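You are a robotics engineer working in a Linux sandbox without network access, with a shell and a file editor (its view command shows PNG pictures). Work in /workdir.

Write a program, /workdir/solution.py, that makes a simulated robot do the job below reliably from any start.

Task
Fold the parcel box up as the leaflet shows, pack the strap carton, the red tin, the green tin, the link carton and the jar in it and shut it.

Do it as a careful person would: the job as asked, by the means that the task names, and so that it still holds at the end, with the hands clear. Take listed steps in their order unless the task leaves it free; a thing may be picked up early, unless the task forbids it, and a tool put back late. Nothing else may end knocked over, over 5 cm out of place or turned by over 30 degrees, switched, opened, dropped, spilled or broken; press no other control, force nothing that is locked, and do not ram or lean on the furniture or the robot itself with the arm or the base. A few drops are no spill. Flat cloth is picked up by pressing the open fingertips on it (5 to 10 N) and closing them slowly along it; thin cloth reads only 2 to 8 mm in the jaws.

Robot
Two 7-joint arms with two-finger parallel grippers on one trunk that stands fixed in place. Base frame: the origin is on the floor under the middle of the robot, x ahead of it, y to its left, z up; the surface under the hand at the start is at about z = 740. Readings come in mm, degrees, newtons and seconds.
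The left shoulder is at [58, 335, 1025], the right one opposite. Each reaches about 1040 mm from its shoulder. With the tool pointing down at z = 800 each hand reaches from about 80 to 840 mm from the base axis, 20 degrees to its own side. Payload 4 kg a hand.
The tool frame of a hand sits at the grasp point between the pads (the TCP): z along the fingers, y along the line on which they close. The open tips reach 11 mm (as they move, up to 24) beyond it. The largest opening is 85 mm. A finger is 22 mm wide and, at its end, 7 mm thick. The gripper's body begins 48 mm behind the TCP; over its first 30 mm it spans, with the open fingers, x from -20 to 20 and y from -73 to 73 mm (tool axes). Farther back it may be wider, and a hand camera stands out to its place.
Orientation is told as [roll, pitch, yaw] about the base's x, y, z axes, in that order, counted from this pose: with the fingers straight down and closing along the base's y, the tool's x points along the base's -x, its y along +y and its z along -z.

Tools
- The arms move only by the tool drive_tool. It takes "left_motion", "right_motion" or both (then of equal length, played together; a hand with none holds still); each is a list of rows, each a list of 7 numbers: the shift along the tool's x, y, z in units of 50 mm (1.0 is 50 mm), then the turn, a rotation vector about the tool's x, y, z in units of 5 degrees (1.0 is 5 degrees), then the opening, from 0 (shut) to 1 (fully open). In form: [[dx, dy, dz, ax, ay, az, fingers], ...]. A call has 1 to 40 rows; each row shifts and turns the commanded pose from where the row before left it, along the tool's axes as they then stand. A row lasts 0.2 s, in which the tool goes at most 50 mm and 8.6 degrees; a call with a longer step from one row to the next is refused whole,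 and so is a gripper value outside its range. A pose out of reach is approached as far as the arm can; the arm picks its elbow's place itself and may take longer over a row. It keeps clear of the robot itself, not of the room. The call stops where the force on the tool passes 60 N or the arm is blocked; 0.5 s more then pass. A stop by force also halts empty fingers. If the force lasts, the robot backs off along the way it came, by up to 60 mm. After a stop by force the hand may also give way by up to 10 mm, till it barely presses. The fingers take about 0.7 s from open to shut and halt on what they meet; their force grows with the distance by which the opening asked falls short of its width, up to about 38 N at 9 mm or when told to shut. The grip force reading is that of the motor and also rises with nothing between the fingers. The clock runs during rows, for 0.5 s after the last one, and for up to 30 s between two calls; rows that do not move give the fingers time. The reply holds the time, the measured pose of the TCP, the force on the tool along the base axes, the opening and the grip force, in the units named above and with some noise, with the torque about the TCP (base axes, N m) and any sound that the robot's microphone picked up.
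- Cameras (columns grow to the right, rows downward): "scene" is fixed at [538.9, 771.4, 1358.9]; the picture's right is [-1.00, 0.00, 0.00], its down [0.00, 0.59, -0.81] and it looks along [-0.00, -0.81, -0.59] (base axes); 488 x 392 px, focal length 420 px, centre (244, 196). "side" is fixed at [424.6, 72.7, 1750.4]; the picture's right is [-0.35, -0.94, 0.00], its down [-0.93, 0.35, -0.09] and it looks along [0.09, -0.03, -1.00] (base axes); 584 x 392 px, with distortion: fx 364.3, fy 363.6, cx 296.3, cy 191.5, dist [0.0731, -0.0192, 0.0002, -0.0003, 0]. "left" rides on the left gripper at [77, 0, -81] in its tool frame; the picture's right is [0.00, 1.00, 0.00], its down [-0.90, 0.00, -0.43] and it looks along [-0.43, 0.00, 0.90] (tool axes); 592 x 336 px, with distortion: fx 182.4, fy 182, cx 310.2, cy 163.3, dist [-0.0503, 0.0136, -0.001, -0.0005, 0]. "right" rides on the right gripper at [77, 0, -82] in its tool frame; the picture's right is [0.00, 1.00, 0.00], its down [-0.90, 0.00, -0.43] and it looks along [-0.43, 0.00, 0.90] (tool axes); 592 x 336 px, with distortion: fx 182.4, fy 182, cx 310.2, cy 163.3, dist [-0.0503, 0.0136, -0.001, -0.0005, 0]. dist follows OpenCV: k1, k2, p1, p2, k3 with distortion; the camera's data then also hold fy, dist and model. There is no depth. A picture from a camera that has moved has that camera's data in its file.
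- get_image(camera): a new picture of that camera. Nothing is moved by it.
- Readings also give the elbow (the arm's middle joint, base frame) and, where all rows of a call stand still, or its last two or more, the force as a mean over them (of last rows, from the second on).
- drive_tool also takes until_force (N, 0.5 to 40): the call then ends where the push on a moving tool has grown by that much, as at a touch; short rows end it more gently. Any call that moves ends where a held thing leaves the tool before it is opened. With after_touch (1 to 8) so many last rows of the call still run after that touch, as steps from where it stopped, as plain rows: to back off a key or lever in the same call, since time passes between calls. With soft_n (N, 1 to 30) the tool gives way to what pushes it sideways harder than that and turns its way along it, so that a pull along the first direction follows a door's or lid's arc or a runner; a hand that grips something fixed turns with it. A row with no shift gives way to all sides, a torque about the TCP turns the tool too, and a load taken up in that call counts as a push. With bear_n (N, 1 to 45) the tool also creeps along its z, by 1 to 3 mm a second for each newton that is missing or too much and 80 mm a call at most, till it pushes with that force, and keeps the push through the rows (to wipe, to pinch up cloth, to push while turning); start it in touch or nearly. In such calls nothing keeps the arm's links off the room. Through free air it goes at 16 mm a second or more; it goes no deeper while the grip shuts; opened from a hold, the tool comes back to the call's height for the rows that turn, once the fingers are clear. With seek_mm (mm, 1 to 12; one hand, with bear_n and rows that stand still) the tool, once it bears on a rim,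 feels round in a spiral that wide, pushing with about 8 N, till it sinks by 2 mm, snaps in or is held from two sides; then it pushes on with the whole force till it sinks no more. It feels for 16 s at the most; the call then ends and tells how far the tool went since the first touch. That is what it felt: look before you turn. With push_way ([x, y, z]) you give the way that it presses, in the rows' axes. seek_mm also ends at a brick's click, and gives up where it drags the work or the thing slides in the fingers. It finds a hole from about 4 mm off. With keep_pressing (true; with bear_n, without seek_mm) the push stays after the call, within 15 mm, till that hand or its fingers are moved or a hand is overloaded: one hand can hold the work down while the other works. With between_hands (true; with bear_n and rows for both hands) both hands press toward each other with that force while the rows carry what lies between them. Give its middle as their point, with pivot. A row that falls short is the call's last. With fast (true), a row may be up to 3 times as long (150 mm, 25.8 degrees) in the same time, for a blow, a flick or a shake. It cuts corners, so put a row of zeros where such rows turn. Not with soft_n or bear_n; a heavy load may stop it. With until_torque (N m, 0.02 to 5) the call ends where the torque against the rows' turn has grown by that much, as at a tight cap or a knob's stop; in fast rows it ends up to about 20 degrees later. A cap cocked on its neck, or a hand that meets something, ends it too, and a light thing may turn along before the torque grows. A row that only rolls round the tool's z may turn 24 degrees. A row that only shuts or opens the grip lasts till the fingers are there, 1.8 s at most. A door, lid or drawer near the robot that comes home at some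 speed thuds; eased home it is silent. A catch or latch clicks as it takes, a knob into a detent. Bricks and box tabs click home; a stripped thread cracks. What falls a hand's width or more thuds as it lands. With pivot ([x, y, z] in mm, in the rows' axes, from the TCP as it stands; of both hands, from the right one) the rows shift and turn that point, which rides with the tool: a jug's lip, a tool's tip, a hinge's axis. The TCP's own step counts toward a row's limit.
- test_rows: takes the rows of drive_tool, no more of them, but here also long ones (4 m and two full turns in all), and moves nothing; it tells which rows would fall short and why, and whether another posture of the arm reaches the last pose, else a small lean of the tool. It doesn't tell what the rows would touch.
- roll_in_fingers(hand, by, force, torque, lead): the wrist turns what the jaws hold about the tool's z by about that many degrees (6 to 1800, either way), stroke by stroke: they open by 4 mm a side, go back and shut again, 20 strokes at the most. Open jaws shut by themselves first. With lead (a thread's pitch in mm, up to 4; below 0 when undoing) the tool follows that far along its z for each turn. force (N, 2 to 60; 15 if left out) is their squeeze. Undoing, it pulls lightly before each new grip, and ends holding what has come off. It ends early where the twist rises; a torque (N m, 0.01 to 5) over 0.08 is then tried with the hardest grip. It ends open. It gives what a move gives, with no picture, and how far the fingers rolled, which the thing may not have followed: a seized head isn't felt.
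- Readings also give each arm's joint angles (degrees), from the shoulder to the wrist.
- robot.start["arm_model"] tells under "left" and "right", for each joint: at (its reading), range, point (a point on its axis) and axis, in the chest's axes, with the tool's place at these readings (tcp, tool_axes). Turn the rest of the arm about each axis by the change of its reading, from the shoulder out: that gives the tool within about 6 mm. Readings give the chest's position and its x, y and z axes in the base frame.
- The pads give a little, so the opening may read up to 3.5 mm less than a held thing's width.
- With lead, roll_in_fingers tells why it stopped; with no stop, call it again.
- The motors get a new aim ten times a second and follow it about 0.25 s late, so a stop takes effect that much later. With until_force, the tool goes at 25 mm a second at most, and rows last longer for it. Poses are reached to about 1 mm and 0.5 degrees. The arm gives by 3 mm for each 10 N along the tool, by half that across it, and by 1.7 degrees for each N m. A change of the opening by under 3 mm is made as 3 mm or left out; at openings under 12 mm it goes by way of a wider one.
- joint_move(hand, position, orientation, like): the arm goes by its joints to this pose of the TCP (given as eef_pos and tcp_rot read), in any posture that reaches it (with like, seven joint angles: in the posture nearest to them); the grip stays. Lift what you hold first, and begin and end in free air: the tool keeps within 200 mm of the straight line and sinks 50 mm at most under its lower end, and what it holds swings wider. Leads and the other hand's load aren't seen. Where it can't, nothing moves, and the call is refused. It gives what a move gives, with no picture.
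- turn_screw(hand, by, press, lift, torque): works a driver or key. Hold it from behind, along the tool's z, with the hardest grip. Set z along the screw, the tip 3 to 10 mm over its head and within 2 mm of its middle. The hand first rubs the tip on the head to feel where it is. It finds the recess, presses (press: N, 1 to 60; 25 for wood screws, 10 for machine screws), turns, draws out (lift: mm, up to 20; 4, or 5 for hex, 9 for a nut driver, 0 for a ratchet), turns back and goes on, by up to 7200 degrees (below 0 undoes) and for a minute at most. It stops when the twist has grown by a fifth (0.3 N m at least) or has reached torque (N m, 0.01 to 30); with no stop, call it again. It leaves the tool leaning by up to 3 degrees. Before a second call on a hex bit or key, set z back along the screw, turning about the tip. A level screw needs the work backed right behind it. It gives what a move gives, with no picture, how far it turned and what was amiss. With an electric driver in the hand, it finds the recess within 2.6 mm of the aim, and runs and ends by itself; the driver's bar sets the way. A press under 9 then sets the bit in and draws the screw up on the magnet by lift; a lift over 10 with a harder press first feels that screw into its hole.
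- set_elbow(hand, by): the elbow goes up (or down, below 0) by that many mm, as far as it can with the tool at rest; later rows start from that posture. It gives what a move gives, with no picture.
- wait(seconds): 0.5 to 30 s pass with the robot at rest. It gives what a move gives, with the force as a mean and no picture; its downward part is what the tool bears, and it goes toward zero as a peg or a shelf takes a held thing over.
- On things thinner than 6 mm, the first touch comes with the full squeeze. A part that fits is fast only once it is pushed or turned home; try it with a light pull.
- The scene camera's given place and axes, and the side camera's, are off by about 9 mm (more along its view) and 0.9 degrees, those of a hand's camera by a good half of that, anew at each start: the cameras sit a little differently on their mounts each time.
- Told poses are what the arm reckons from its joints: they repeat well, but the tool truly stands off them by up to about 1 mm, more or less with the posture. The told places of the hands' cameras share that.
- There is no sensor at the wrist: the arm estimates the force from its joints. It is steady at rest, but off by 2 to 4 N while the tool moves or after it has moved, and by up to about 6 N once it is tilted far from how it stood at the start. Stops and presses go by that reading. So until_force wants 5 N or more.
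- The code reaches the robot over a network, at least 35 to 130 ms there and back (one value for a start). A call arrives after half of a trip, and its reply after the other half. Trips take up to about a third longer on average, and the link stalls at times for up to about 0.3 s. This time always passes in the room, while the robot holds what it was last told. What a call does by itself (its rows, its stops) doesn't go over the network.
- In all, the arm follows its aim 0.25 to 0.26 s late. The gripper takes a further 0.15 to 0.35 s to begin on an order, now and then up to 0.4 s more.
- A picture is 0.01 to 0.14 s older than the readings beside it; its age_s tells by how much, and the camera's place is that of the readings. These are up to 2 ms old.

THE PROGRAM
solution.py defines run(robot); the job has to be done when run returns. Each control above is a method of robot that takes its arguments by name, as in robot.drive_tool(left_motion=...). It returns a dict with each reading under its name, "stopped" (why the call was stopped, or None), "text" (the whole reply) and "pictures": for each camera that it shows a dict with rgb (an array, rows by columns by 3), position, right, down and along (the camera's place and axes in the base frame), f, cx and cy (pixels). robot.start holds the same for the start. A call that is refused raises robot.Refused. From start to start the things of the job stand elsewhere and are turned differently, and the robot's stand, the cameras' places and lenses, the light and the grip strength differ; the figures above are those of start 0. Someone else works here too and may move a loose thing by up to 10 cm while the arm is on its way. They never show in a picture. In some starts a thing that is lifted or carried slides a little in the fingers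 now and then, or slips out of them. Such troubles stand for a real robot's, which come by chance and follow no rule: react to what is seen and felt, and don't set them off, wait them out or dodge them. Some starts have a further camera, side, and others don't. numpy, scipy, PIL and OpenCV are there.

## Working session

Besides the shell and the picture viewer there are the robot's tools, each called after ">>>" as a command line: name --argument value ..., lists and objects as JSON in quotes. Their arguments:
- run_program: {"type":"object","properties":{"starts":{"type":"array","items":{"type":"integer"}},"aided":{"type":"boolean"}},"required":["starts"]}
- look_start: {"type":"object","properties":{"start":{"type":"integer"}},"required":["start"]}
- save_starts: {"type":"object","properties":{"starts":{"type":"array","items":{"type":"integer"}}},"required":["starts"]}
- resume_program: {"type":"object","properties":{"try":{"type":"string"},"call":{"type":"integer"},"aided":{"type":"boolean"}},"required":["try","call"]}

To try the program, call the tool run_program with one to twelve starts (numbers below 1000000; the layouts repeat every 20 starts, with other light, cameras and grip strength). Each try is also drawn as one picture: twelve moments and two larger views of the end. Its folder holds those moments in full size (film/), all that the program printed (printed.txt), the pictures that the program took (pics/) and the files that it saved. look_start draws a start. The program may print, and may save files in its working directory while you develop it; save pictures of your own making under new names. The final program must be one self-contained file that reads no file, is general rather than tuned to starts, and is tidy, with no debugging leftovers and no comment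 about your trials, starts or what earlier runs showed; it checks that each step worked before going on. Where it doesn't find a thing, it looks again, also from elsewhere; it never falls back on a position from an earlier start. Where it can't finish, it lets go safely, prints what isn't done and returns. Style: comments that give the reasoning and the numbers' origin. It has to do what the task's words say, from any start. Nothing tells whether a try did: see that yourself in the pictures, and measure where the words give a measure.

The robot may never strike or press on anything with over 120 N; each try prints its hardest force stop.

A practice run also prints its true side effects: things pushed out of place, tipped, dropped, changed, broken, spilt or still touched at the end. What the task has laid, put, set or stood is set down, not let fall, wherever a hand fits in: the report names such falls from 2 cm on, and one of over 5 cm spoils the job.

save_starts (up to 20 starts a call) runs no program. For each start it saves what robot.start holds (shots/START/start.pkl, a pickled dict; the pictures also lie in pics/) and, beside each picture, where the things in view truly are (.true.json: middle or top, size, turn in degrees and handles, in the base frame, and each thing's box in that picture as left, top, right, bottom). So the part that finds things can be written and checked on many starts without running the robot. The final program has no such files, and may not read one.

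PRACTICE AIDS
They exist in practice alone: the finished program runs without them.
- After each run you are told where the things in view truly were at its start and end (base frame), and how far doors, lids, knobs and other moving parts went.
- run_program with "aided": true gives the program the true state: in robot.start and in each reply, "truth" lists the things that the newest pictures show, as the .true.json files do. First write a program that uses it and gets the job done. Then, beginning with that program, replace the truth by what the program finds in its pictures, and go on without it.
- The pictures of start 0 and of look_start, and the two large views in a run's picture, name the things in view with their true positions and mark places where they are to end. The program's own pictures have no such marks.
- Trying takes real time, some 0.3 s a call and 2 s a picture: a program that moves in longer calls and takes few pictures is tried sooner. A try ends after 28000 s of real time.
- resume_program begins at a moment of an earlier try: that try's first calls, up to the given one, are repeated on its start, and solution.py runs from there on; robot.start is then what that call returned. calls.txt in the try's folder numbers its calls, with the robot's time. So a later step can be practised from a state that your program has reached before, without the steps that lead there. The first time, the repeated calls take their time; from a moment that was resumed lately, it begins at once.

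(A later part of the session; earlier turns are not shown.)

>>> run_program --starts '[20,21,22,23,24,25,26]' --aided true

```text
start 20: the program crashed; ended at 1084 s after 445 calls; force stops 0; side effects: none; picture: runs/075_start20/film.png
truly, at the start (base frame, mm): parcel box middle [448.0, 89.0, 741.0], turned -124.0 degrees; strap carton middle [559.0, 292.0, 749.0], turned -64.0 degrees; parcel box inside top [449.0, 88.0, 743.0], turned -124.0 degrees; red tin middle [723.0, 312.0, 752.0], turned -42.0 degrees; green tin middle [434.0, -157.0, 752.0], turned 77.0 degrees; link carton middle [637.0, -208.0, 749.0], turned -95.0 degrees; jar middle [735.0, -154.0, 754.0], turned 5.0 degrees; parcel box right lid wing middle [529.0, -110.0, 741.0], turned to 0.0 degrees (shut 90.0, open 0.0); parcel box right back ear middle [450.0, -68.0, 741.0], turned to 0.0 degrees (shut 90.0, open 0.0); parcel box lid middle [593.0, -11.0, 741.0], turned to -0.0 degrees (shut 90.0, open 0.0); parcel box lid flap middle [660.0, -57.0, 741.0], turned to 0.0 degrees (shut 90.0, open 0.0); parcel box left side middle [521.0, 194.0, 741.0], turned to 0.0 degrees (shut 90.0, open 0.0); parcel box left front ear middle [444.0, 247.0, 741.0], turned to -0.0 degrees (shut 90.0, open 0.0); parcel box back wall middle [523.0, 37.0, 741.0], turned to -0.0 degrees (shut 90.0, open 0.0); parcel box right side middle [376.0, -17.0, 741.0], turned to 0.0 degrees (shut 90.0, open 0.0); parcel box left back ear middle [595.0, 143.0, 741.0], turned to 0.0 degrees (shut 90.0, open 0.0)
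truly, at the end (base frame, mm): parcel box middle [427.0, -3.0, 741.0], turned -91.0 degrees; strap carton middle [402.0, 37.0, 752.0], turned -91.0 degrees; parcel box inside top [428.0, -3.0, 743.0], turned -91.0 degrees; red tin middle [454.0, 47.0, 755.0], turned -43.0 degrees; green tin middle [452.0, -54.0, 755.0], turned 0.0 degrees; link carton middle [398.0, -55.0, 752.0], turned -1.0 degrees; jar middle [735.0, -154.0, 754.0], turned 5.0 degrees; buckle strap middle [383.0, 513.0, 759.0], turned -90.0 degrees; parcel box right lid wing middle [563.0, -108.0, 828.0], turned to 93.0 degrees (shut 90.0, open 0.0); tail strap middle [427.0, 511.0, 759.0], turned -90.0 degrees; strap rest middle [405.0, 510.0, 748.0], turned -90.0 degrees; parcel box right side middle [424.0, -110.0, 763.0], turned to 89.0 degrees (shut 90.0, open 0.0); parcel box right back ear middle [493.0, -87.0, 763.0], turned to 85.0 degrees (shut 90.0, open 0.0); sanding block middle [410.0, 640.0, 751.0], turned -10.0 degrees; dish middle [530.0, 475.0, 747.0], turned -90.0 degrees; parcel box lid flap middle [614.0, -8.0, 874.0], turned to 71.9 degrees (shut 90.0, open 0.0)
truly, parts that move: parcel box right lid wing turns from 90 (shut) to 0 (open) degrees: 0 at the start, 0 to 157.8 on the way, 93 at the end; parcel box right back ear turns from 90 (shut) to 0 (open) degrees: 0 at the start, -27.9 to 144.8 on the way, 85 at the end; parcel box lid turns from 90 (shut) to 0 (open) degrees: -0 at the start, -0 to 12.4 on the way, 0.5 at the end; parcel box lid flap turns from 90 (shut) to 0 (open) degrees: 0 at the start, 0 to 125.5 on the way, 71.9 at the end; parcel box left side turns from 90 (shut) to 0 (open) degrees: 0 at the start, 0 to 147 on the way, 89.5 at the end; parcel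 box left front ear turns from 90 (shut) to 0 (open) degrees: -0 at the start, -29.4 to 139.8 on the way, 89.5 at the end; parcel box back wall turns from 90 (shut) to 0 (open) degrees: -0 at the start, -0.2 to 42.9 on the way, 42.5 at the end; parcel box right side turns from 90 (shut) to 0 (open) degrees: 0 at the start, 0 to 146.4 on the way, 89 at the end
packing the jar: stopped in row 24 (right hand): the arm was blocked (upper arm on something outside); the commanded pose is now the measured one
packing the jar: a pose is out of reach
packing the jar: a pose is out of reach
packing the jar: a pose is out of reach
packing the jar: a pose is out of reach
FAILED packing the jar did not work
Traceback (most recent call last):
  File "solution.py", line 7, in run
    guard(j,lambda:(j.survey(),j.fold(),j.pack()))
    ~~~~~^^^^^^^^^^^^^^^^^^^^^^^^^^^^^^^^^^^^^^^^^
  File "/workdir/w/dv.py", line 74, in guard
    for h in HANDS: j.withdraw(h)
                    ~~~~~~~~~~^^^
  File "/workdir/w/sol.py", line 715, in withdraw
    self.rig.move(hand, *self.rig.route(hand, goal, self.table + self.ceiling), goal)
    ~~~~~~~~~~~~~^^^^^^^^^^^^^^^^^^^^^^^^^^^^^^^^^^^^^^^^^^^^^^^^^^^^^^^^^^^^^^^^^^^^
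  File "/workdir/w/sol.py", line 490, in move
    raise Hitch(stop)
sol.Hitch: stopped in row 8 (right hand): the arm was blocked (upper arm on something outside); the commanded pose is now the measured one

start 21: the program crashed; ended at 403 s after 148 calls; force stops 0; side effects: none; picture: runs/075_start21/film.png
truly, at the start (base frame, mm): parcel box middle [499.0, -126.0, 741.0], turned 68.0 degrees; strap carton middle [643.0, 75.0, 749.0], turned 33.0 degrees; parcel box inside top [497.0, -125.0, 743.0], turned 68.0 degrees; red tin middle [400.0, 125.0, 752.0], turned 15.0 degrees; green tin middle [313.0, -398.0, 752.0], turned -61.0 degrees; link carton middle [452.0, -329.0, 749.0], turned 171.0 degrees; jar middle [335.0, -295.0, 754.0], turned 106.0 degrees; parcel box right lid wing middle [377.0, 51.0, 741.0], turned to 0.0 degrees (shut 90.0, open 0.0); parcel box right back ear middle [463.0, 27.0, 741.0], turned to 0.0 degrees (shut 90.0, open 0.0); parcel box left side middle [451.0, -244.0, 741.0], turned to 0.0 degrees (shut 90.0, open 0.0); parcel box lid middle [335.0, -60.0, 741.0], turned to -0.0 degrees (shut 90.0, open 0.0); parcel box left front ear middle [537.0, -279.0, 741.0], turned to -0.0 degrees (shut 90.0, open 0.0); parcel box lid flap middle [260.0, -29.0, 741.0], turned to 0.0 degrees (shut 90.0, open 0.0); parcel box back wall middle [414.0, -92.0, 741.0], turned to -0.0 degrees (shut 90.0, open 0.0); parcel box left back ear middle [367.0, -210.0, 741.0], turned to 0.0 degrees (shut 90.0, open 0.0); parcel box right side middle [547.0, -7.0, 741.0], turned to 0.0 degrees (shut 90.0, open 0.0)
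truly, at the end (base frame, mm): parcel box middle [485.0, -67.0, 741.0], turned 90.0 degrees; strap carton middle [643.0, 75.0, 749.0], turned 33.0 degrees; parcel box inside top [483.0, -67.0, 743.0], turned 90.0 degrees; red tin middle [400.0, 125.0, 752.0], turned 15.0 degrees; green tin middle [313.0, -398.0, 752.0], turned -61.0 degrees; link carton middle [452.0, -329.0, 749.0], turned 171.0 degrees; jar middle [335.0, -295.0, 754.0], turned 106.0 degrees; sanding block middle [360.0, 490.0, 751.0], turned -10.0 degrees; tail strap middle [377.0, 361.0, 759.0], turned -90.0 degrees; buckle strap middle [333.0, 363.0, 759.0], turned -90.0 degrees; strap rest middle [355.0, 360.0, 748.0], turned -90.0 degrees; deep steel case middle [472.0, 550.0, 768.0], turned -90.0 degrees; dish middle [480.0, 325.0, 747.0], turned -90.0 degrees; watch leaflet middle [653.0, 530.0, 873.0], turned -90.0 degrees; watch parts board middle [380.0, 735.0, 749.0], turned -90.0 degrees; parcel box left lid wing middle [305.0, -184.0, 742.0], turned to 0.0 degrees (shut 90.0, open 0.0)
truly, parts that move: parcel box right lid wing turns from 90 (shut) to 0 (open) degrees: 0 at the start, 0 to 0 on the way, -0 at the end; parcel box right back ear turns from 90 (shut) to 0 (open) degrees: 0 at the start, -27.2 to 143.8 on the way, 84.3 at the end; parcel box left side turns from 90 (shut) to 0 (open) degrees: 0 at the start, 0 to 149.7 on the way, 88 at the end; parcel box lid turns from 90 (shut) to 0 (open) degrees: -0 at the start, -0 to -0 on the way, 0 at the end; parcel box left front ear turns from 90 (shut) to 0 (open) degrees: -0 at the start, -40.9 to 145.7 on the way, 85.3 at the end; parcel box lid flap turns from 90 (shut) to 0 (open) degrees: 0 at the start, 0 to 0 on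 the way, -0 at the end; parcel box back wall turns from 90 (shut) to 0 (open) degrees: -0 at the start, -0.2 to 0.2 on the way, 0 at the end; parcel box left back ear turns from 90 (shut) to 0 (open) degrees: 0 at the start, -40.9 to 140.7 on the way, 82.1 at the end
sliding the box: stopped in row 10 (right hand): the arm was blocked; the commanded pose is now the measured one
sliding the box: a pose is out of reach
sliding the box: a pose is out of reach
sliding the box: a pose is out of reach
sliding the box: a pose is out of reach
FAILED sliding the box did not work
Traceback (most recent call last):
  File "solution.py", line 7, in run
    guard(j,lambda:(j.survey(),j.fold(),j.pack()))
    ~~~~~^^^^^^^^^^^^^^^^^^^^^^^^^^^^^^^^^^^^^^^^^
  File "/workdir/w/dv.py", line 74, in guard
    for h in HANDS: j.withdraw(h)
                    ~~~~~~~~~~^^^
  File "/workdir/w/sol.py", line 715, in withdraw
    self.rig.move(hand, *self.rig.route(hand, goal, self.table + self.ceiling), goal)
    ~~~~~~~~~~~~~^^^^^^^^^^^^^^^^^^^^^^^^^^^^^^^^^^^^^^^^^^^^^^^^^^^^^^^^^^^^^^^^^^^^
  File "/workdir/w/sol.py", line 490, in move
    raise Hitch(stop)
sol.Hitch: stopped in row 14 (right hand): the arm was blocked (upper arm on something outside); the commanded pose is now the measured one

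start 22: the program ran to its end; ended at 1082 s after 444 calls; force stops 0; side effects: none; picture: runs/075_start22/film.png
truly, at the start (base frame, mm): parcel box middle [509.0, 23.0, 741.0], turned -74.0 degrees; strap carton middle [637.0, 303.0, 749.0], turned -151.0 degrees; parcel box inside top [510.0, 24.0, 743.0], turned -74.0 degrees; red tin middle [532.0, 242.0, 752.0], turned -88.0 degrees; green tin middle [499.0, -276.0, 752.0], turned -107.0 degrees; link carton middle [689.0, -167.0, 749.0], turned 116.0 degrees; jar middle [600.0, -259.0, 754.0], turned 49.0 degrees; parcel box left side middle [473.0, 146.0, 741.0], turned to 0.0 degrees (shut 90.0, open 0.0); parcel box left front ear middle [384.0, 120.0, 741.0], turned to -0.0 degrees (shut 90.0, open 0.0); parcel box right front ear middle [456.0, -126.0, 741.0], turned to -0.0 degrees (shut 90.0, open 0.0); parcel box right side middle [545.0, -100.0, 741.0], turned to 0.0 degrees (shut 90.0, open 0.0); parcel box left back ear middle [559.0, 171.0, 741.0], turned to 0.0 degrees (shut 90.0, open 0.0); parcel box front wall middle [422.0, -3.0, 741.0], turned to -0.0 degrees (shut 90.0, open 0.0); parcel box wall top middle [398.0, -10.0, 741.0], turned to -0.0 degrees (shut 90.0, open 0.0); parcel box inner wall middle [374.0, -16.0, 741.0], turned to 0.0 degrees (shut 90.0, open 0.0); parcel box back wall middle [596.0, 49.0, 741.0], turned to -0.0 degrees (shut 90.0, open 0.0)
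truly, at the end (base frame, mm): parcel box middle [424.0, 14.0, 741.0], turned -88.0 degrees; strap carton middle [400.0, 52.0, 752.0], turned 93.0 degrees; parcel box inside top [426.0, 14.0, 743.0], turned -88.0 degrees; red tin middle [449.0, 65.0, 755.0], turned -86.0 degrees; green tin middle [452.0, -35.0, 755.0], turned -119.0 degrees; link carton middle [399.0, -39.0, 752.0], turned -178.0 degrees; jar middle [456.0, 18.0, 757.0], turned 126.0 degrees; buckle strap middle [383.0, 513.0, 759.0], turned -90.0 degrees; tail strap middle [427.0, 511.0, 759.0], turned -90.0 degrees; strap rest middle [405.0, 510.0, 748.0], turned -90.0 degrees; sanding block middle [410.0, 640.0, 751.0], turned -10.0 degrees; dish middle [530.0, 475.0, 747.0], turned -90.0 degrees; deep steel case middle [522.0, 700.0, 768.0], turned -90.0 degrees; parcel box left side middle [420.0, 121.0, 763.0], turned to 89.3 degrees (shut 90.0, open 0.0); parcel box left lid wing middle [425.0, 116.0, 767.0], turned to 92.6 degrees (shut 90.0, open 0.0); parcel box left front ear middle [355.0, 92.0, 763.0], turned to 89.5 degrees (shut 90.0, open 0.0)
truly, parts that move: parcel box left side turns from 90 (shut) to 0 (open) degrees: 0 at the start, 0 to 147.6 on the way, 89.3 at the end; parcel box left front ear turns from 90 (shut) to 0 (open) degrees: -0 at the start, -31.9 to 141.6 on the way, 89.5 at the end; parcel box right front ear turns from 90 (shut) to 0 (open) degrees: -0 at the start, -26.9 to 144.3 on the way, 89.5 at the end; parcel box right side turns from 90 (shut) to 0 (open) degrees: 0 at the start, 0 to 145.7 on the way, 89.3 at the end; parcel box left back ear turns from 90 (shut) to 0 (open) degrees: 0 at the start, -31.9 to 143.8 on the way, 89.3 at the end; parcel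 box front wall turns from 90 (shut) to 0 (open) degrees: -0 at the start, -0.1 to 91.1 on the way, 89.3 at the end; parcel box wall top turns from 90 (shut) to 0 (open) degrees: -0 at the start, -0 to 98.6 on the way, 88.1 at the end; parcel box inner wall turns from 90 (shut) to 0 (open) degrees: 0 at the start, 0 to 109.1 on the way, 90.9 at the end

start 23: the program crashed; ended at 886 s after 367 calls; force stops 0; side effects: none; picture: runs/075_start23/film.png
truly, at the start (base frame, mm): parcel box middle [578.0, -27.0, 741.0], turned 100.0 degrees; strap carton middle [599.0, 208.0, 749.0], turned -149.0 degrees; parcel box inside top [576.0, -27.0, 743.0], turned 100.0 degrees; red tin middle [420.0, 139.0, 752.0], turned -112.0 degrees; green tin middle [562.0, -354.0, 752.0], turned 89.0 degrees; link carton middle [462.0, -320.0, 749.0], turned 40.0 degrees; jar middle [753.0, -165.0, 754.0], turned -96.0 degrees; parcel box right side middle [556.0, 99.0, 741.0], turned to 0.0 degrees (shut 90.0, open 0.0); parcel box right back ear middle [467.0, 84.0, 741.0], turned to 0.0 degrees (shut 90.0, open 0.0); parcel box right front ear middle [648.0, 115.0, 741.0], turned to -0.0 degrees (shut 90.0, open 0.0); parcel box right lid wing middle [381.0, 60.0, 741.0], turned to 0.0 degrees (shut 90.0, open 0.0); parcel box back wall middle [488.0, -42.0, 741.0], turned to -0.0 degrees (shut 90.0, open 0.0); parcel box front wall middle [667.0, -12.0, 741.0], turned to -0.0 degrees (shut 90.0, open 0.0); parcel box wall top middle [692.0, -8.0, 741.0], turned to -0.0 degrees (shut 90.0, open 0.0); parcel box left lid wing middle [421.0, -173.0, 741.0], turned to 0.0 degrees (shut 90.0, open 0.0); dish middle [580.0, 375.0, 747.0], turned -90.0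 degrees
truly, at the end (base frame, mm): parcel box middle [666.0, -68.0, 741.0], turned 91.0 degrees; strap carton middle [599.0, 208.0, 749.0], turned -149.0 degrees; parcel box inside top [664.0, -68.0, 743.0], turned 91.0 degrees; red tin middle [473.0, 140.0, 752.0], turned -111.0 degrees; green tin middle [562.0, -354.0, 752.0], turned 89.0 degrees; link carton middle [462.0, -320.0, 749.0], turned 40.0 degrees; jar middle [758.0, -165.0, 754.0], turned -99.0 degrees; parcel box lid flap middle [479.0, -72.0, 876.0], turned to 66.3 degrees (shut 90.0, open 0.0); parcel box lid middle [519.0, -71.0, 815.0], turned to 0.6 degrees (shut 90.0, open 0.0); parcel box wall top middle [732.0, -67.0, 785.0], turned to 89.4 degrees (shut 90.0, open 0.0); parcel box left lid wing middle [530.0, -171.0, 829.0], turned to 95.1 degrees (shut 90.0, open 0.0); parcel box right front ear middle [730.0, 12.0, 763.0], turned to 89.5 degrees (shut 90.0, open 0.0); parcel box right lid wing middle [526.0, 31.0, 829.0], turned to 91.7 degrees (shut 90.0, open 0.0); parcel box right side middle [664.0, 38.0, 763.0], turned to 89.3 degrees (shut 90.0, open 0.0); parcel box inner wall middle [728.0, -67.0, 764.0], turned to 89.7 degrees (shut 90.0, open 0.0); parcel box front wall middle [735.0, -67.0, 763.0], turned to 89.3 degrees (shut 90.0, open 0.0)
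truly, parts that move: parcel box right side turns from 90 (shut) to 0 (open) degrees: 0 at the start, 0 to 145.3 on the way, 89.3 at the end; parcel box right back ear turns from 90 (shut) to 0 (open) degrees: 0 at the start, -25.8 to 145.9 on the way, 85.4 at the end; parcel box right front ear turns from 90 (shut) to 0 (open) degrees: -0 at the start, -25.8 to 146 on the way, 89.5 at the end; parcel box right lid wing turns from 90 (shut) to 0 (open) degrees: 0 at the start, 0 to 155.8 on the way, 91.7 at the end; parcel box back wall turns from 90 (shut) to 0 (open) degrees: -0 at the start, -1.2 to 43.3 on the way, 43.1 at the end; parcel box front wall turns from 90 (shut) to 0 (open) degrees: -0 at the start, -0.2 to 90.9 on the way, 89.3 at the end; parcel box wall top turns from 90 (shut) to 0 (open) degrees: -0 at the start, -0 to 98.4 on the way, 89.4 at the end; parcel box left lid wing turns from 90 (shut) to 0 (open) degrees: 0 at the start, 0 to 161.3 on the way, 95.1 at the end
folding the flap: the card's edge did not come up
raising the back wall: a pose is out of reach
raising the back wall: a pose is out of reach
raising the back wall: a pose is out of reach
raising the back wall: a pose is out of reach
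raising the back wall: a pose is out of reach
FAILED raising the back wall did not work
Traceback (most recent call last):
  File "solution.py", line 7, in run
    guard(j,lambda:(j.survey(),j.fold(),j.pack()))
    ~~~~~^^^^^^^^^^^^^^^^^^^^^^^^^^^^^^^^^^^^^^^^^
  File "/workdir/w/dv.py", line 74, in guard
    for h in HANDS: j.withdraw(h)
                    ~~~~~~~~~~^^^
  File "/workdir/w/sol.py", line 715, in withdraw
    self.rig.move(hand, *self.rig.route(hand, goal, self.table + self.ceiling), goal)
    ~~~~~~~~~~~~~^^^^^^^^^^^^^^^^^^^^^^^^^^^^^^^^^^^^^^^^^^^^^^^^^^^^^^^^^^^^^^^^^^^^
  File "/workdir/w/sol.py", line 490, in move
    raise Hitch(stop)
sol.Hitch: a pose is out of reach

start 24: the program ran to its end; ended at 1048 s after 445 calls; force stops 0; side effects: none; picture: runs/075_start24/film.png
truly, at the start (base frame, mm): parcel box middle [461.0, -7.0, 741.0], turned -124.0 degrees; strap carton middle [652.0, 202.0, 749.0], turned 143.0 degrees; parcel box inside top [462.0, -8.0, 743.0], turned -124.0 degrees; red tin middle [421.0, 213.0, 752.0], turned 105.0 degrees; green tin middle [431.0, -277.0, 752.0], turned -168.0 degrees; link carton middle [523.0, -330.0, 749.0], turned -83.0 degrees; jar middle [696.0, -241.0, 754.0], turned -1.0 degrees; parcel box right lid wing middle [543.0, -205.0, 741.0], turned to 0.0 degrees (shut 90.0, open 0.0); parcel box left front ear middle [455.0, 151.0, 741.0], turned to -0.0 degrees (shut 90.0, open 0.0); parcel box right back ear middle [464.0, -163.0, 741.0], turned to 0.0 degrees (shut 90.0, open 0.0); parcel box left side middle [532.0, 99.0, 741.0], turned to 0.0 degrees (shut 90.0, open 0.0); parcel box lid flap middle [674.0, -151.0, 741.0], turned to 0.0 degrees (shut 90.0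, open 0.0); parcel box left back ear middle [607.0, 49.0, 741.0], turned to 0.0 degrees (shut 90.0, open 0.0); parcel box lid middle [607.0, -105.0, 741.0], turned to -0.0 degrees (shut 90.0, open 0.0); parcel box front wall middle [385.0, 44.0, 741.0], turned to -0.0 degrees (shut 90.0, open 0.0); parcel box wall top middle [365.0, 58.0, 741.0], turned to -0.0 degrees (shut 90.0, open 0.0)
truly, at the end (base frame, mm): parcel box middle [445.0, -12.0, 742.0], turned -89.0 degrees; strap carton middle [652.0, 202.0, 749.0], turned 143.0 degrees; parcel box inside top [447.0, -12.0, 743.0], turned -89.0 degrees; red tin middle [421.0, 213.0, 752.0], turned 105.0 degrees; green tin middle [431.0, -277.0, 752.0], turned -168.0 degrees; link carton middle [523.0, -330.0, 749.0], turned -83.0 degrees; jar middle [696.0, -241.0, 754.0], turned -1.0 degrees; buckle strap middle [383.0, 463.0, 759.0], turned -90.0 degrees; tail strap middle [427.0, 461.0, 759.0], turned -90.0 degrees; strap rest middle [405.0, 460.0, 748.0], turned -90.0 degrees; sanding block middle [410.0, 590.0, 751.0], turned -10.0 degrees; dish middle [530.0, 425.0, 747.0], turned -90.0 degrees; deep steel case middle [522.0, 650.0, 768.0], turned -90.0 degrees; watch leaflet middle [703.0, 630.0, 873.0], turned -90.0 degrees; parcel box right side middle [447.0, -119.0, 763.0], turned to 89.5 degrees (shut 90.0, open 0.0); parcel box right front ear middle [380.0, -93.0, 763.0], turned to 89.5 degrees (shut 90.0, open 0.0)
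truly, parts that move: parcel box right lid wing turns from 90 (shut) to 0 (open) degrees: 0 at the start, 0 to 156.3 on the way, 92 at the end; parcel box left front ear turns from 90 (shut) to 0 (open) degrees: -0 at the start, -27.9 to 142.2 on the way, 89.5 at the end; parcel box right back ear turns from 90 (shut) to 0 (open) degrees: 0 at the start, -32.1 to 143.7 on the way, 83.6 at the end; parcel box left side turns from 90 (shut) to 0 (open) degrees: 0 at the start, 0 to 146.1 on the way, 89.2 at the end; parcel box lid flap turns from 90 (shut) to 0 (open) degrees: 0 at the start, 0 to 95.3 on the way, 54.2 at the end; parcel box left back ear turns from 90 (shut) to 0 (open) degrees: 0 at the start, -27.9 to 143.5 on the way, 83.2 at the end; parcel box lid turns from 90 (shut) to 0 (open) degrees: -0 at the start, -0.1 to 0.2 on the way, 0 at the end; parcel box front wall turns from 90 (shut) to 0 (open) degrees: -0 at the start, -0.1 to 90.9 on the way, 89.3 at the end
sliding the box: stopped in row 11 (right hand): the arm was blocked (upper arm on something outside); the commanded pose is now the measured one
sliding the box: stopped in row 11 (right hand): the arm was blocked (upper arm on something outside); the commanded pose is now the measured one
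sliding the box: stopped in row 12 (right hand): the arm was blocked; the commanded pose is now the measured one
sliding the box: stopped in row 13 (right hand): the arm was blocked (upper arm on something outside); the commanded pose is now the measured one
folding a wing: stopped in row 12 (right hand): the arm was blocked (upper arm on something outside); the commanded pose is now the measured one
folding a wing: stopped in row 12 (right hand): the arm was blocked; the commanded pose is now the measured one
folding a wing: stopped in row 3 (right hand): the arm was blocked (upper arm on something outside); the commanded pose is now the measured one
folding the flap: the card's edge did not come up
folding the flap: the card's edge did not come up
folding the flap: the card's edge did not come up
folding the flap: the card's edge did not come up
folding the flap: the card's edge did not come up
FAILED folding the flap did not work

start 25: the program ran to its end; ended at 1403 s after 599 calls; force stops 3, the hardest at 73 N; side effects: none; picture: runs/075_start25/film.png
truly, at the start (base frame, mm): parcel box middle [444.0, -42.0, 741.0], turned -102.0 degrees; strap carton middle [380.0, 196.0, 749.0], turned -115.0 degrees; parcel box inside top [446.0, -42.0, 743.0], turned -102.0 degrees; red tin middle [611.0, 256.0, 752.0], turned -151.0 degrees; green tin middle [448.0, -223.0, 752.0], turned 117.0 degrees; link carton middle [684.0, -258.0, 749.0], turned -71.0 degrees; jar middle [435.0, -393.0, 754.0], turned 143.0 degrees; parcel box left side middle [471.0, 83.0, 741.0], turned to 0.0 degrees (shut 90.0, open 0.0); parcel box left front ear middle [380.0, 102.0, 741.0], turned to -0.0 degrees (shut 90.0, open 0.0); parcel box left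 back ear middle [559.0, 64.0, 741.0], turned to 0.0 degrees (shut 90.0, open 0.0); parcel box front wall middle [356.0, -23.0, 741.0], turned to -0.0 degrees (shut 90.0, open 0.0); parcel box right back ear middle [506.0, -186.0, 741.0], turned to 0.0 degrees (shut 90.0, open 0.0); parcel box right side middle [417.0, -167.0, 741.0], turned to 0.0 degrees (shut 90.0, open 0.0); parcel box wall top middle [331.0, -18.0, 741.0], turned to -0.0 degrees (shut 90.0, open 0.0); parcel box back wall middle [533.0, -61.0, 741.0], turned to -0.0 degrees (shut 90.0, open 0.0); parcel box inner wall middle [307.0, -13.0, 741.0], turned to -0.0 degrees (shut 90.0, open 0.0)
truly, at the end (base frame, mm): parcel box middle [364.0, -20.0, 741.0], turned -112.0 degrees; strap carton middle [354.0, 25.0, 752.0], turned 68.0 degrees; parcel box inside top [366.0, -21.0, 743.0], turned -112.0 degrees; red tin middle [407.0, 18.0, 755.0], turned -156.0 degrees; green tin middle [369.0, -71.0, 755.0], turned 75.0 degrees; link carton middle [320.0, -57.0, 752.0], turned -22.0 degrees; jar middle [398.0, -31.0, 757.0], turned -134.0 degrees; buckle strap middle [383.0, 463.0, 759.0], turned -90.0 degrees; tail strap middle [427.0, 461.0, 759.0], turned -90.0 degrees; strap rest middle [405.0, 460.0, 748.0], turned -90.0 degrees; sanding block middle [410.0, 590.0, 751.0], turned -10.0 degrees; dish middle [530.0, 425.0, 747.0], turned -90.0 degrees; parcel box right lid wing middle [381.0, -138.0, 834.0], turned to 85.8 degrees (shut 90.0, open 0.0); parcel box right side middle [324.0, -119.0, 763.0], turned to 90.1 degrees (shut 90.0, open 0.0); parcel box right back ear middle [395.0, -122.0, 763.0], turned to 86.9 degrees (shut 90.0, open 0.0); dial movement middle [458.0, 800.0, 760.0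], turned -160.0 degrees
truly, parts that move: parcel box left side turns from 90 (shut) to 0 (open) degrees: 0 at the start, 0 to 148 on the way, 91.8 at the end; parcel box left front ear turns from 90 (shut) to 0 (open) degrees: -0 at the start, -33.8 to 141.1 on the way, 89.6 at the end; parcel box left back ear turns from 90 (shut) to 0 (open) degrees: 0 at the start, -33.8 to 143.1 on the way, 88.2 at the end; parcel box front wall turns from 90 (shut) to 0 (open) degrees: -0 at the start, -0.1 to 91 on the way, 89.3 at the end; parcel box right back ear turns from 90 (shut) to 0 (open) degrees: 0 at the start, -28.1 to 144.6 on the way, 86.9 at the end; parcel box right side turns from 90 (shut) to 0 (open) degrees: 0 at the start, 0 to 146.6 on the way, 90.1 at the end; parcel box wall top turns from 90 (shut) to 0 (open) degrees: -0 at the start, -0 to 99 on the way, 90.4 at the end; parcel box back wall turns from 90 (shut) to 0 (open) degrees: -0 at the start, -0.2 to 51.9 on the way, 51.9 at the end
sliding the box: stopped in row 11 (right hand): the arm was blocked (upper arm on something outside); the commanded pose is now the measured one
sliding the box: stopped in row 12 (right hand): the arm was blocked; the commanded pose is now the measured one
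sliding the box: stopped in row 13 (right hand): the arm was blocked; the commanded pose is now the measured one
folding a wing: stopped in row 11 (right hand): the arm was blocked (upper arm on something outside); the commanded pose is now the measured one
folding a wing: stopped in row 12 (right hand): the arm was blocked (upper arm on something outside); the commanded pose is now the measured one
folding a wing: stopped in row 13 (right hand): the arm was blocked; the commanded pose is now the measured one
folding a wing: stopped in row 3 (right hand): the arm was blocked; the commanded pose is now the measured one
folding the flap: the card's edge did not come up
folding the flap: stopped in row 13 (right hand): the arm was blocked; the commanded pose is now the measured one
folding the flap: stopped in row 13 (right hand): the arm was blocked; the commanded pose is now the measured one
shutting the lid: stopped in row 26 (right hand): the force on the tool passed its limit at 72 N (the readings are from after the stop); the commanded pose is now the measured one
shutting the lid: stopped in row 26 (right hand): the force on the tool passed its limit at 73 N (the readings are from after the stop); the commanded pose is now the measured one
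shutting the lid: stopped in row 22 (right hand): the force on the tool passed its limit at 61 N (the readings are from after the stop); the commanded pose is now the measured one
FAILED shutting the lid did not work

start 26: the program ran to its end; ended at 1146 s after 470 calls; force stops 0; side effects: none; picture: runs/075_start26/film.png
truly, at the start (base frame, mm): parcel box middle [563.0, 31.0, 741.0], turned 79.0 degrees; strap carton middle [450.0, 246.0, 749.0], turned 0.0 degrees; parcel box inside top [561.0, 31.0, 743.0], turned 79.0 degrees; red tin middle [409.0, 323.0, 752.0], turned -65.0 degrees; green tin middle [378.0, -143.0, 752.0], turned -48.0 degrees; link carton middle [483.0, -293.0, 749.0], turned -151.0 degrees; jar middle [547.0, -228.0, 754.0], turned 143.0 degrees; parcel box left side middle [538.0, -95.0, 741.0], turned to 0.0 degrees (shut 90.0, open 0.0); parcel box left back ear middle [450.0, -77.0, 741.0], turned to 0.0 degrees (shut 90.0, open 0.0); parcel box left front ear middle [629.0, -112.0, 741.0], turned to -0.0 degrees (shut 90.0, open 0.0); parcel box right lid wing middle [410.0, 181.0, 741.0], turned to 0.0 degrees (shut 90.0, open 0.0); parcel box right back ear middle [499.0, 174.0, 741.0], turned to 0.0 degrees (shut 90.0, open 0.0); parcel box lid middle [390.0, 65.0, 741.0], turned to -0.0 degrees (shut 90.0, open 0.0); parcel box back wall middle [474.0, 48.0, 741.0], turned to -0.0 degrees (shut 90.0, open 0.0); parcel box left lid wing middle [365.0, -51.0, 741.0], turned to 0.0 degrees (shut 90.0, open 0.0); parcel box lid flap middle [310.0, 80.0, 741.0], turned to 0.0 degrees (shut 90.0, open 0.0)
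truly, at the end (base frame, mm): parcel box middle [540.0, -2.0, 741.0], turned 87.0 degrees; strap carton middle [562.0, -45.0, 752.0], turned -93.0 degrees; parcel box inside top [538.0, -2.0, 743.0], turned 87.0 degrees; red tin middle [514.0, -52.0, 755.0], turned -68.0 degrees; green tin middle [521.0, 49.0, 755.0], turned 39.0 degrees; link carton middle [569.0, 49.0, 752.0], turned 177.0 degrees; jar middle [507.0, -1.0, 757.0], turned -146.0 degrees; buckle strap middle [383.0, 513.0, 759.0], turned -90.0 degrees; tail strap middle [427.0, 511.0, 759.0], turned -90.0 degrees; strap rest middle [405.0, 510.0, 748.0], turned -90.0 degrees; sanding block middle [410.0, 640.0, 751.0], turned -10.0 degrees; dish middle [530.0, 475.0, 747.0], turned -90.0 degrees; watch leaflet middle [703.0, 680.0, 873.0], turned -90.0 degrees
truly, parts that move: parcel box left side turns from 90 (shut) to 0 (open) degrees: 0 at the start, 0 to 146.5 on the way, 89.2 at the end; parcel box left back ear turns from 90 (shut) to 0 (open) degrees: 0 at the start, -27.9 to 142.4 on the way, 89.3 at the end; parcel box left front ear turns from 90 (shut) to 0 (open) degrees: -0 at the start, -27.9 to 143.3 on the way, 89.5 at the end; parcel box right lid wing turns from 90 (shut) to 0 (open) degrees: 0 at the start, 0 to 162.5 on the way, 95.1 at the end; parcel box right back ear turns from 90 (shut) to 0 (open) degrees: 0 at the start, -27.9 to 138.7 on the way, 89.3 at the end; parcel box lid turns from 90 (shut) to 0 (open) degrees: -0 at the start, -0.7 to 93.6 on the way, 93.6 at the end; parcel box back wall turns from 90 (shut) to 0 (open) degrees: -0 at the start, -0.5 to 50.2 on the way, 50.2 at the end; parcel box left lid wing turns from 90 (shut) to 0 (open) degrees: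 0 at the start, 0 to 158.1 on the way, 92.5 at the end
```

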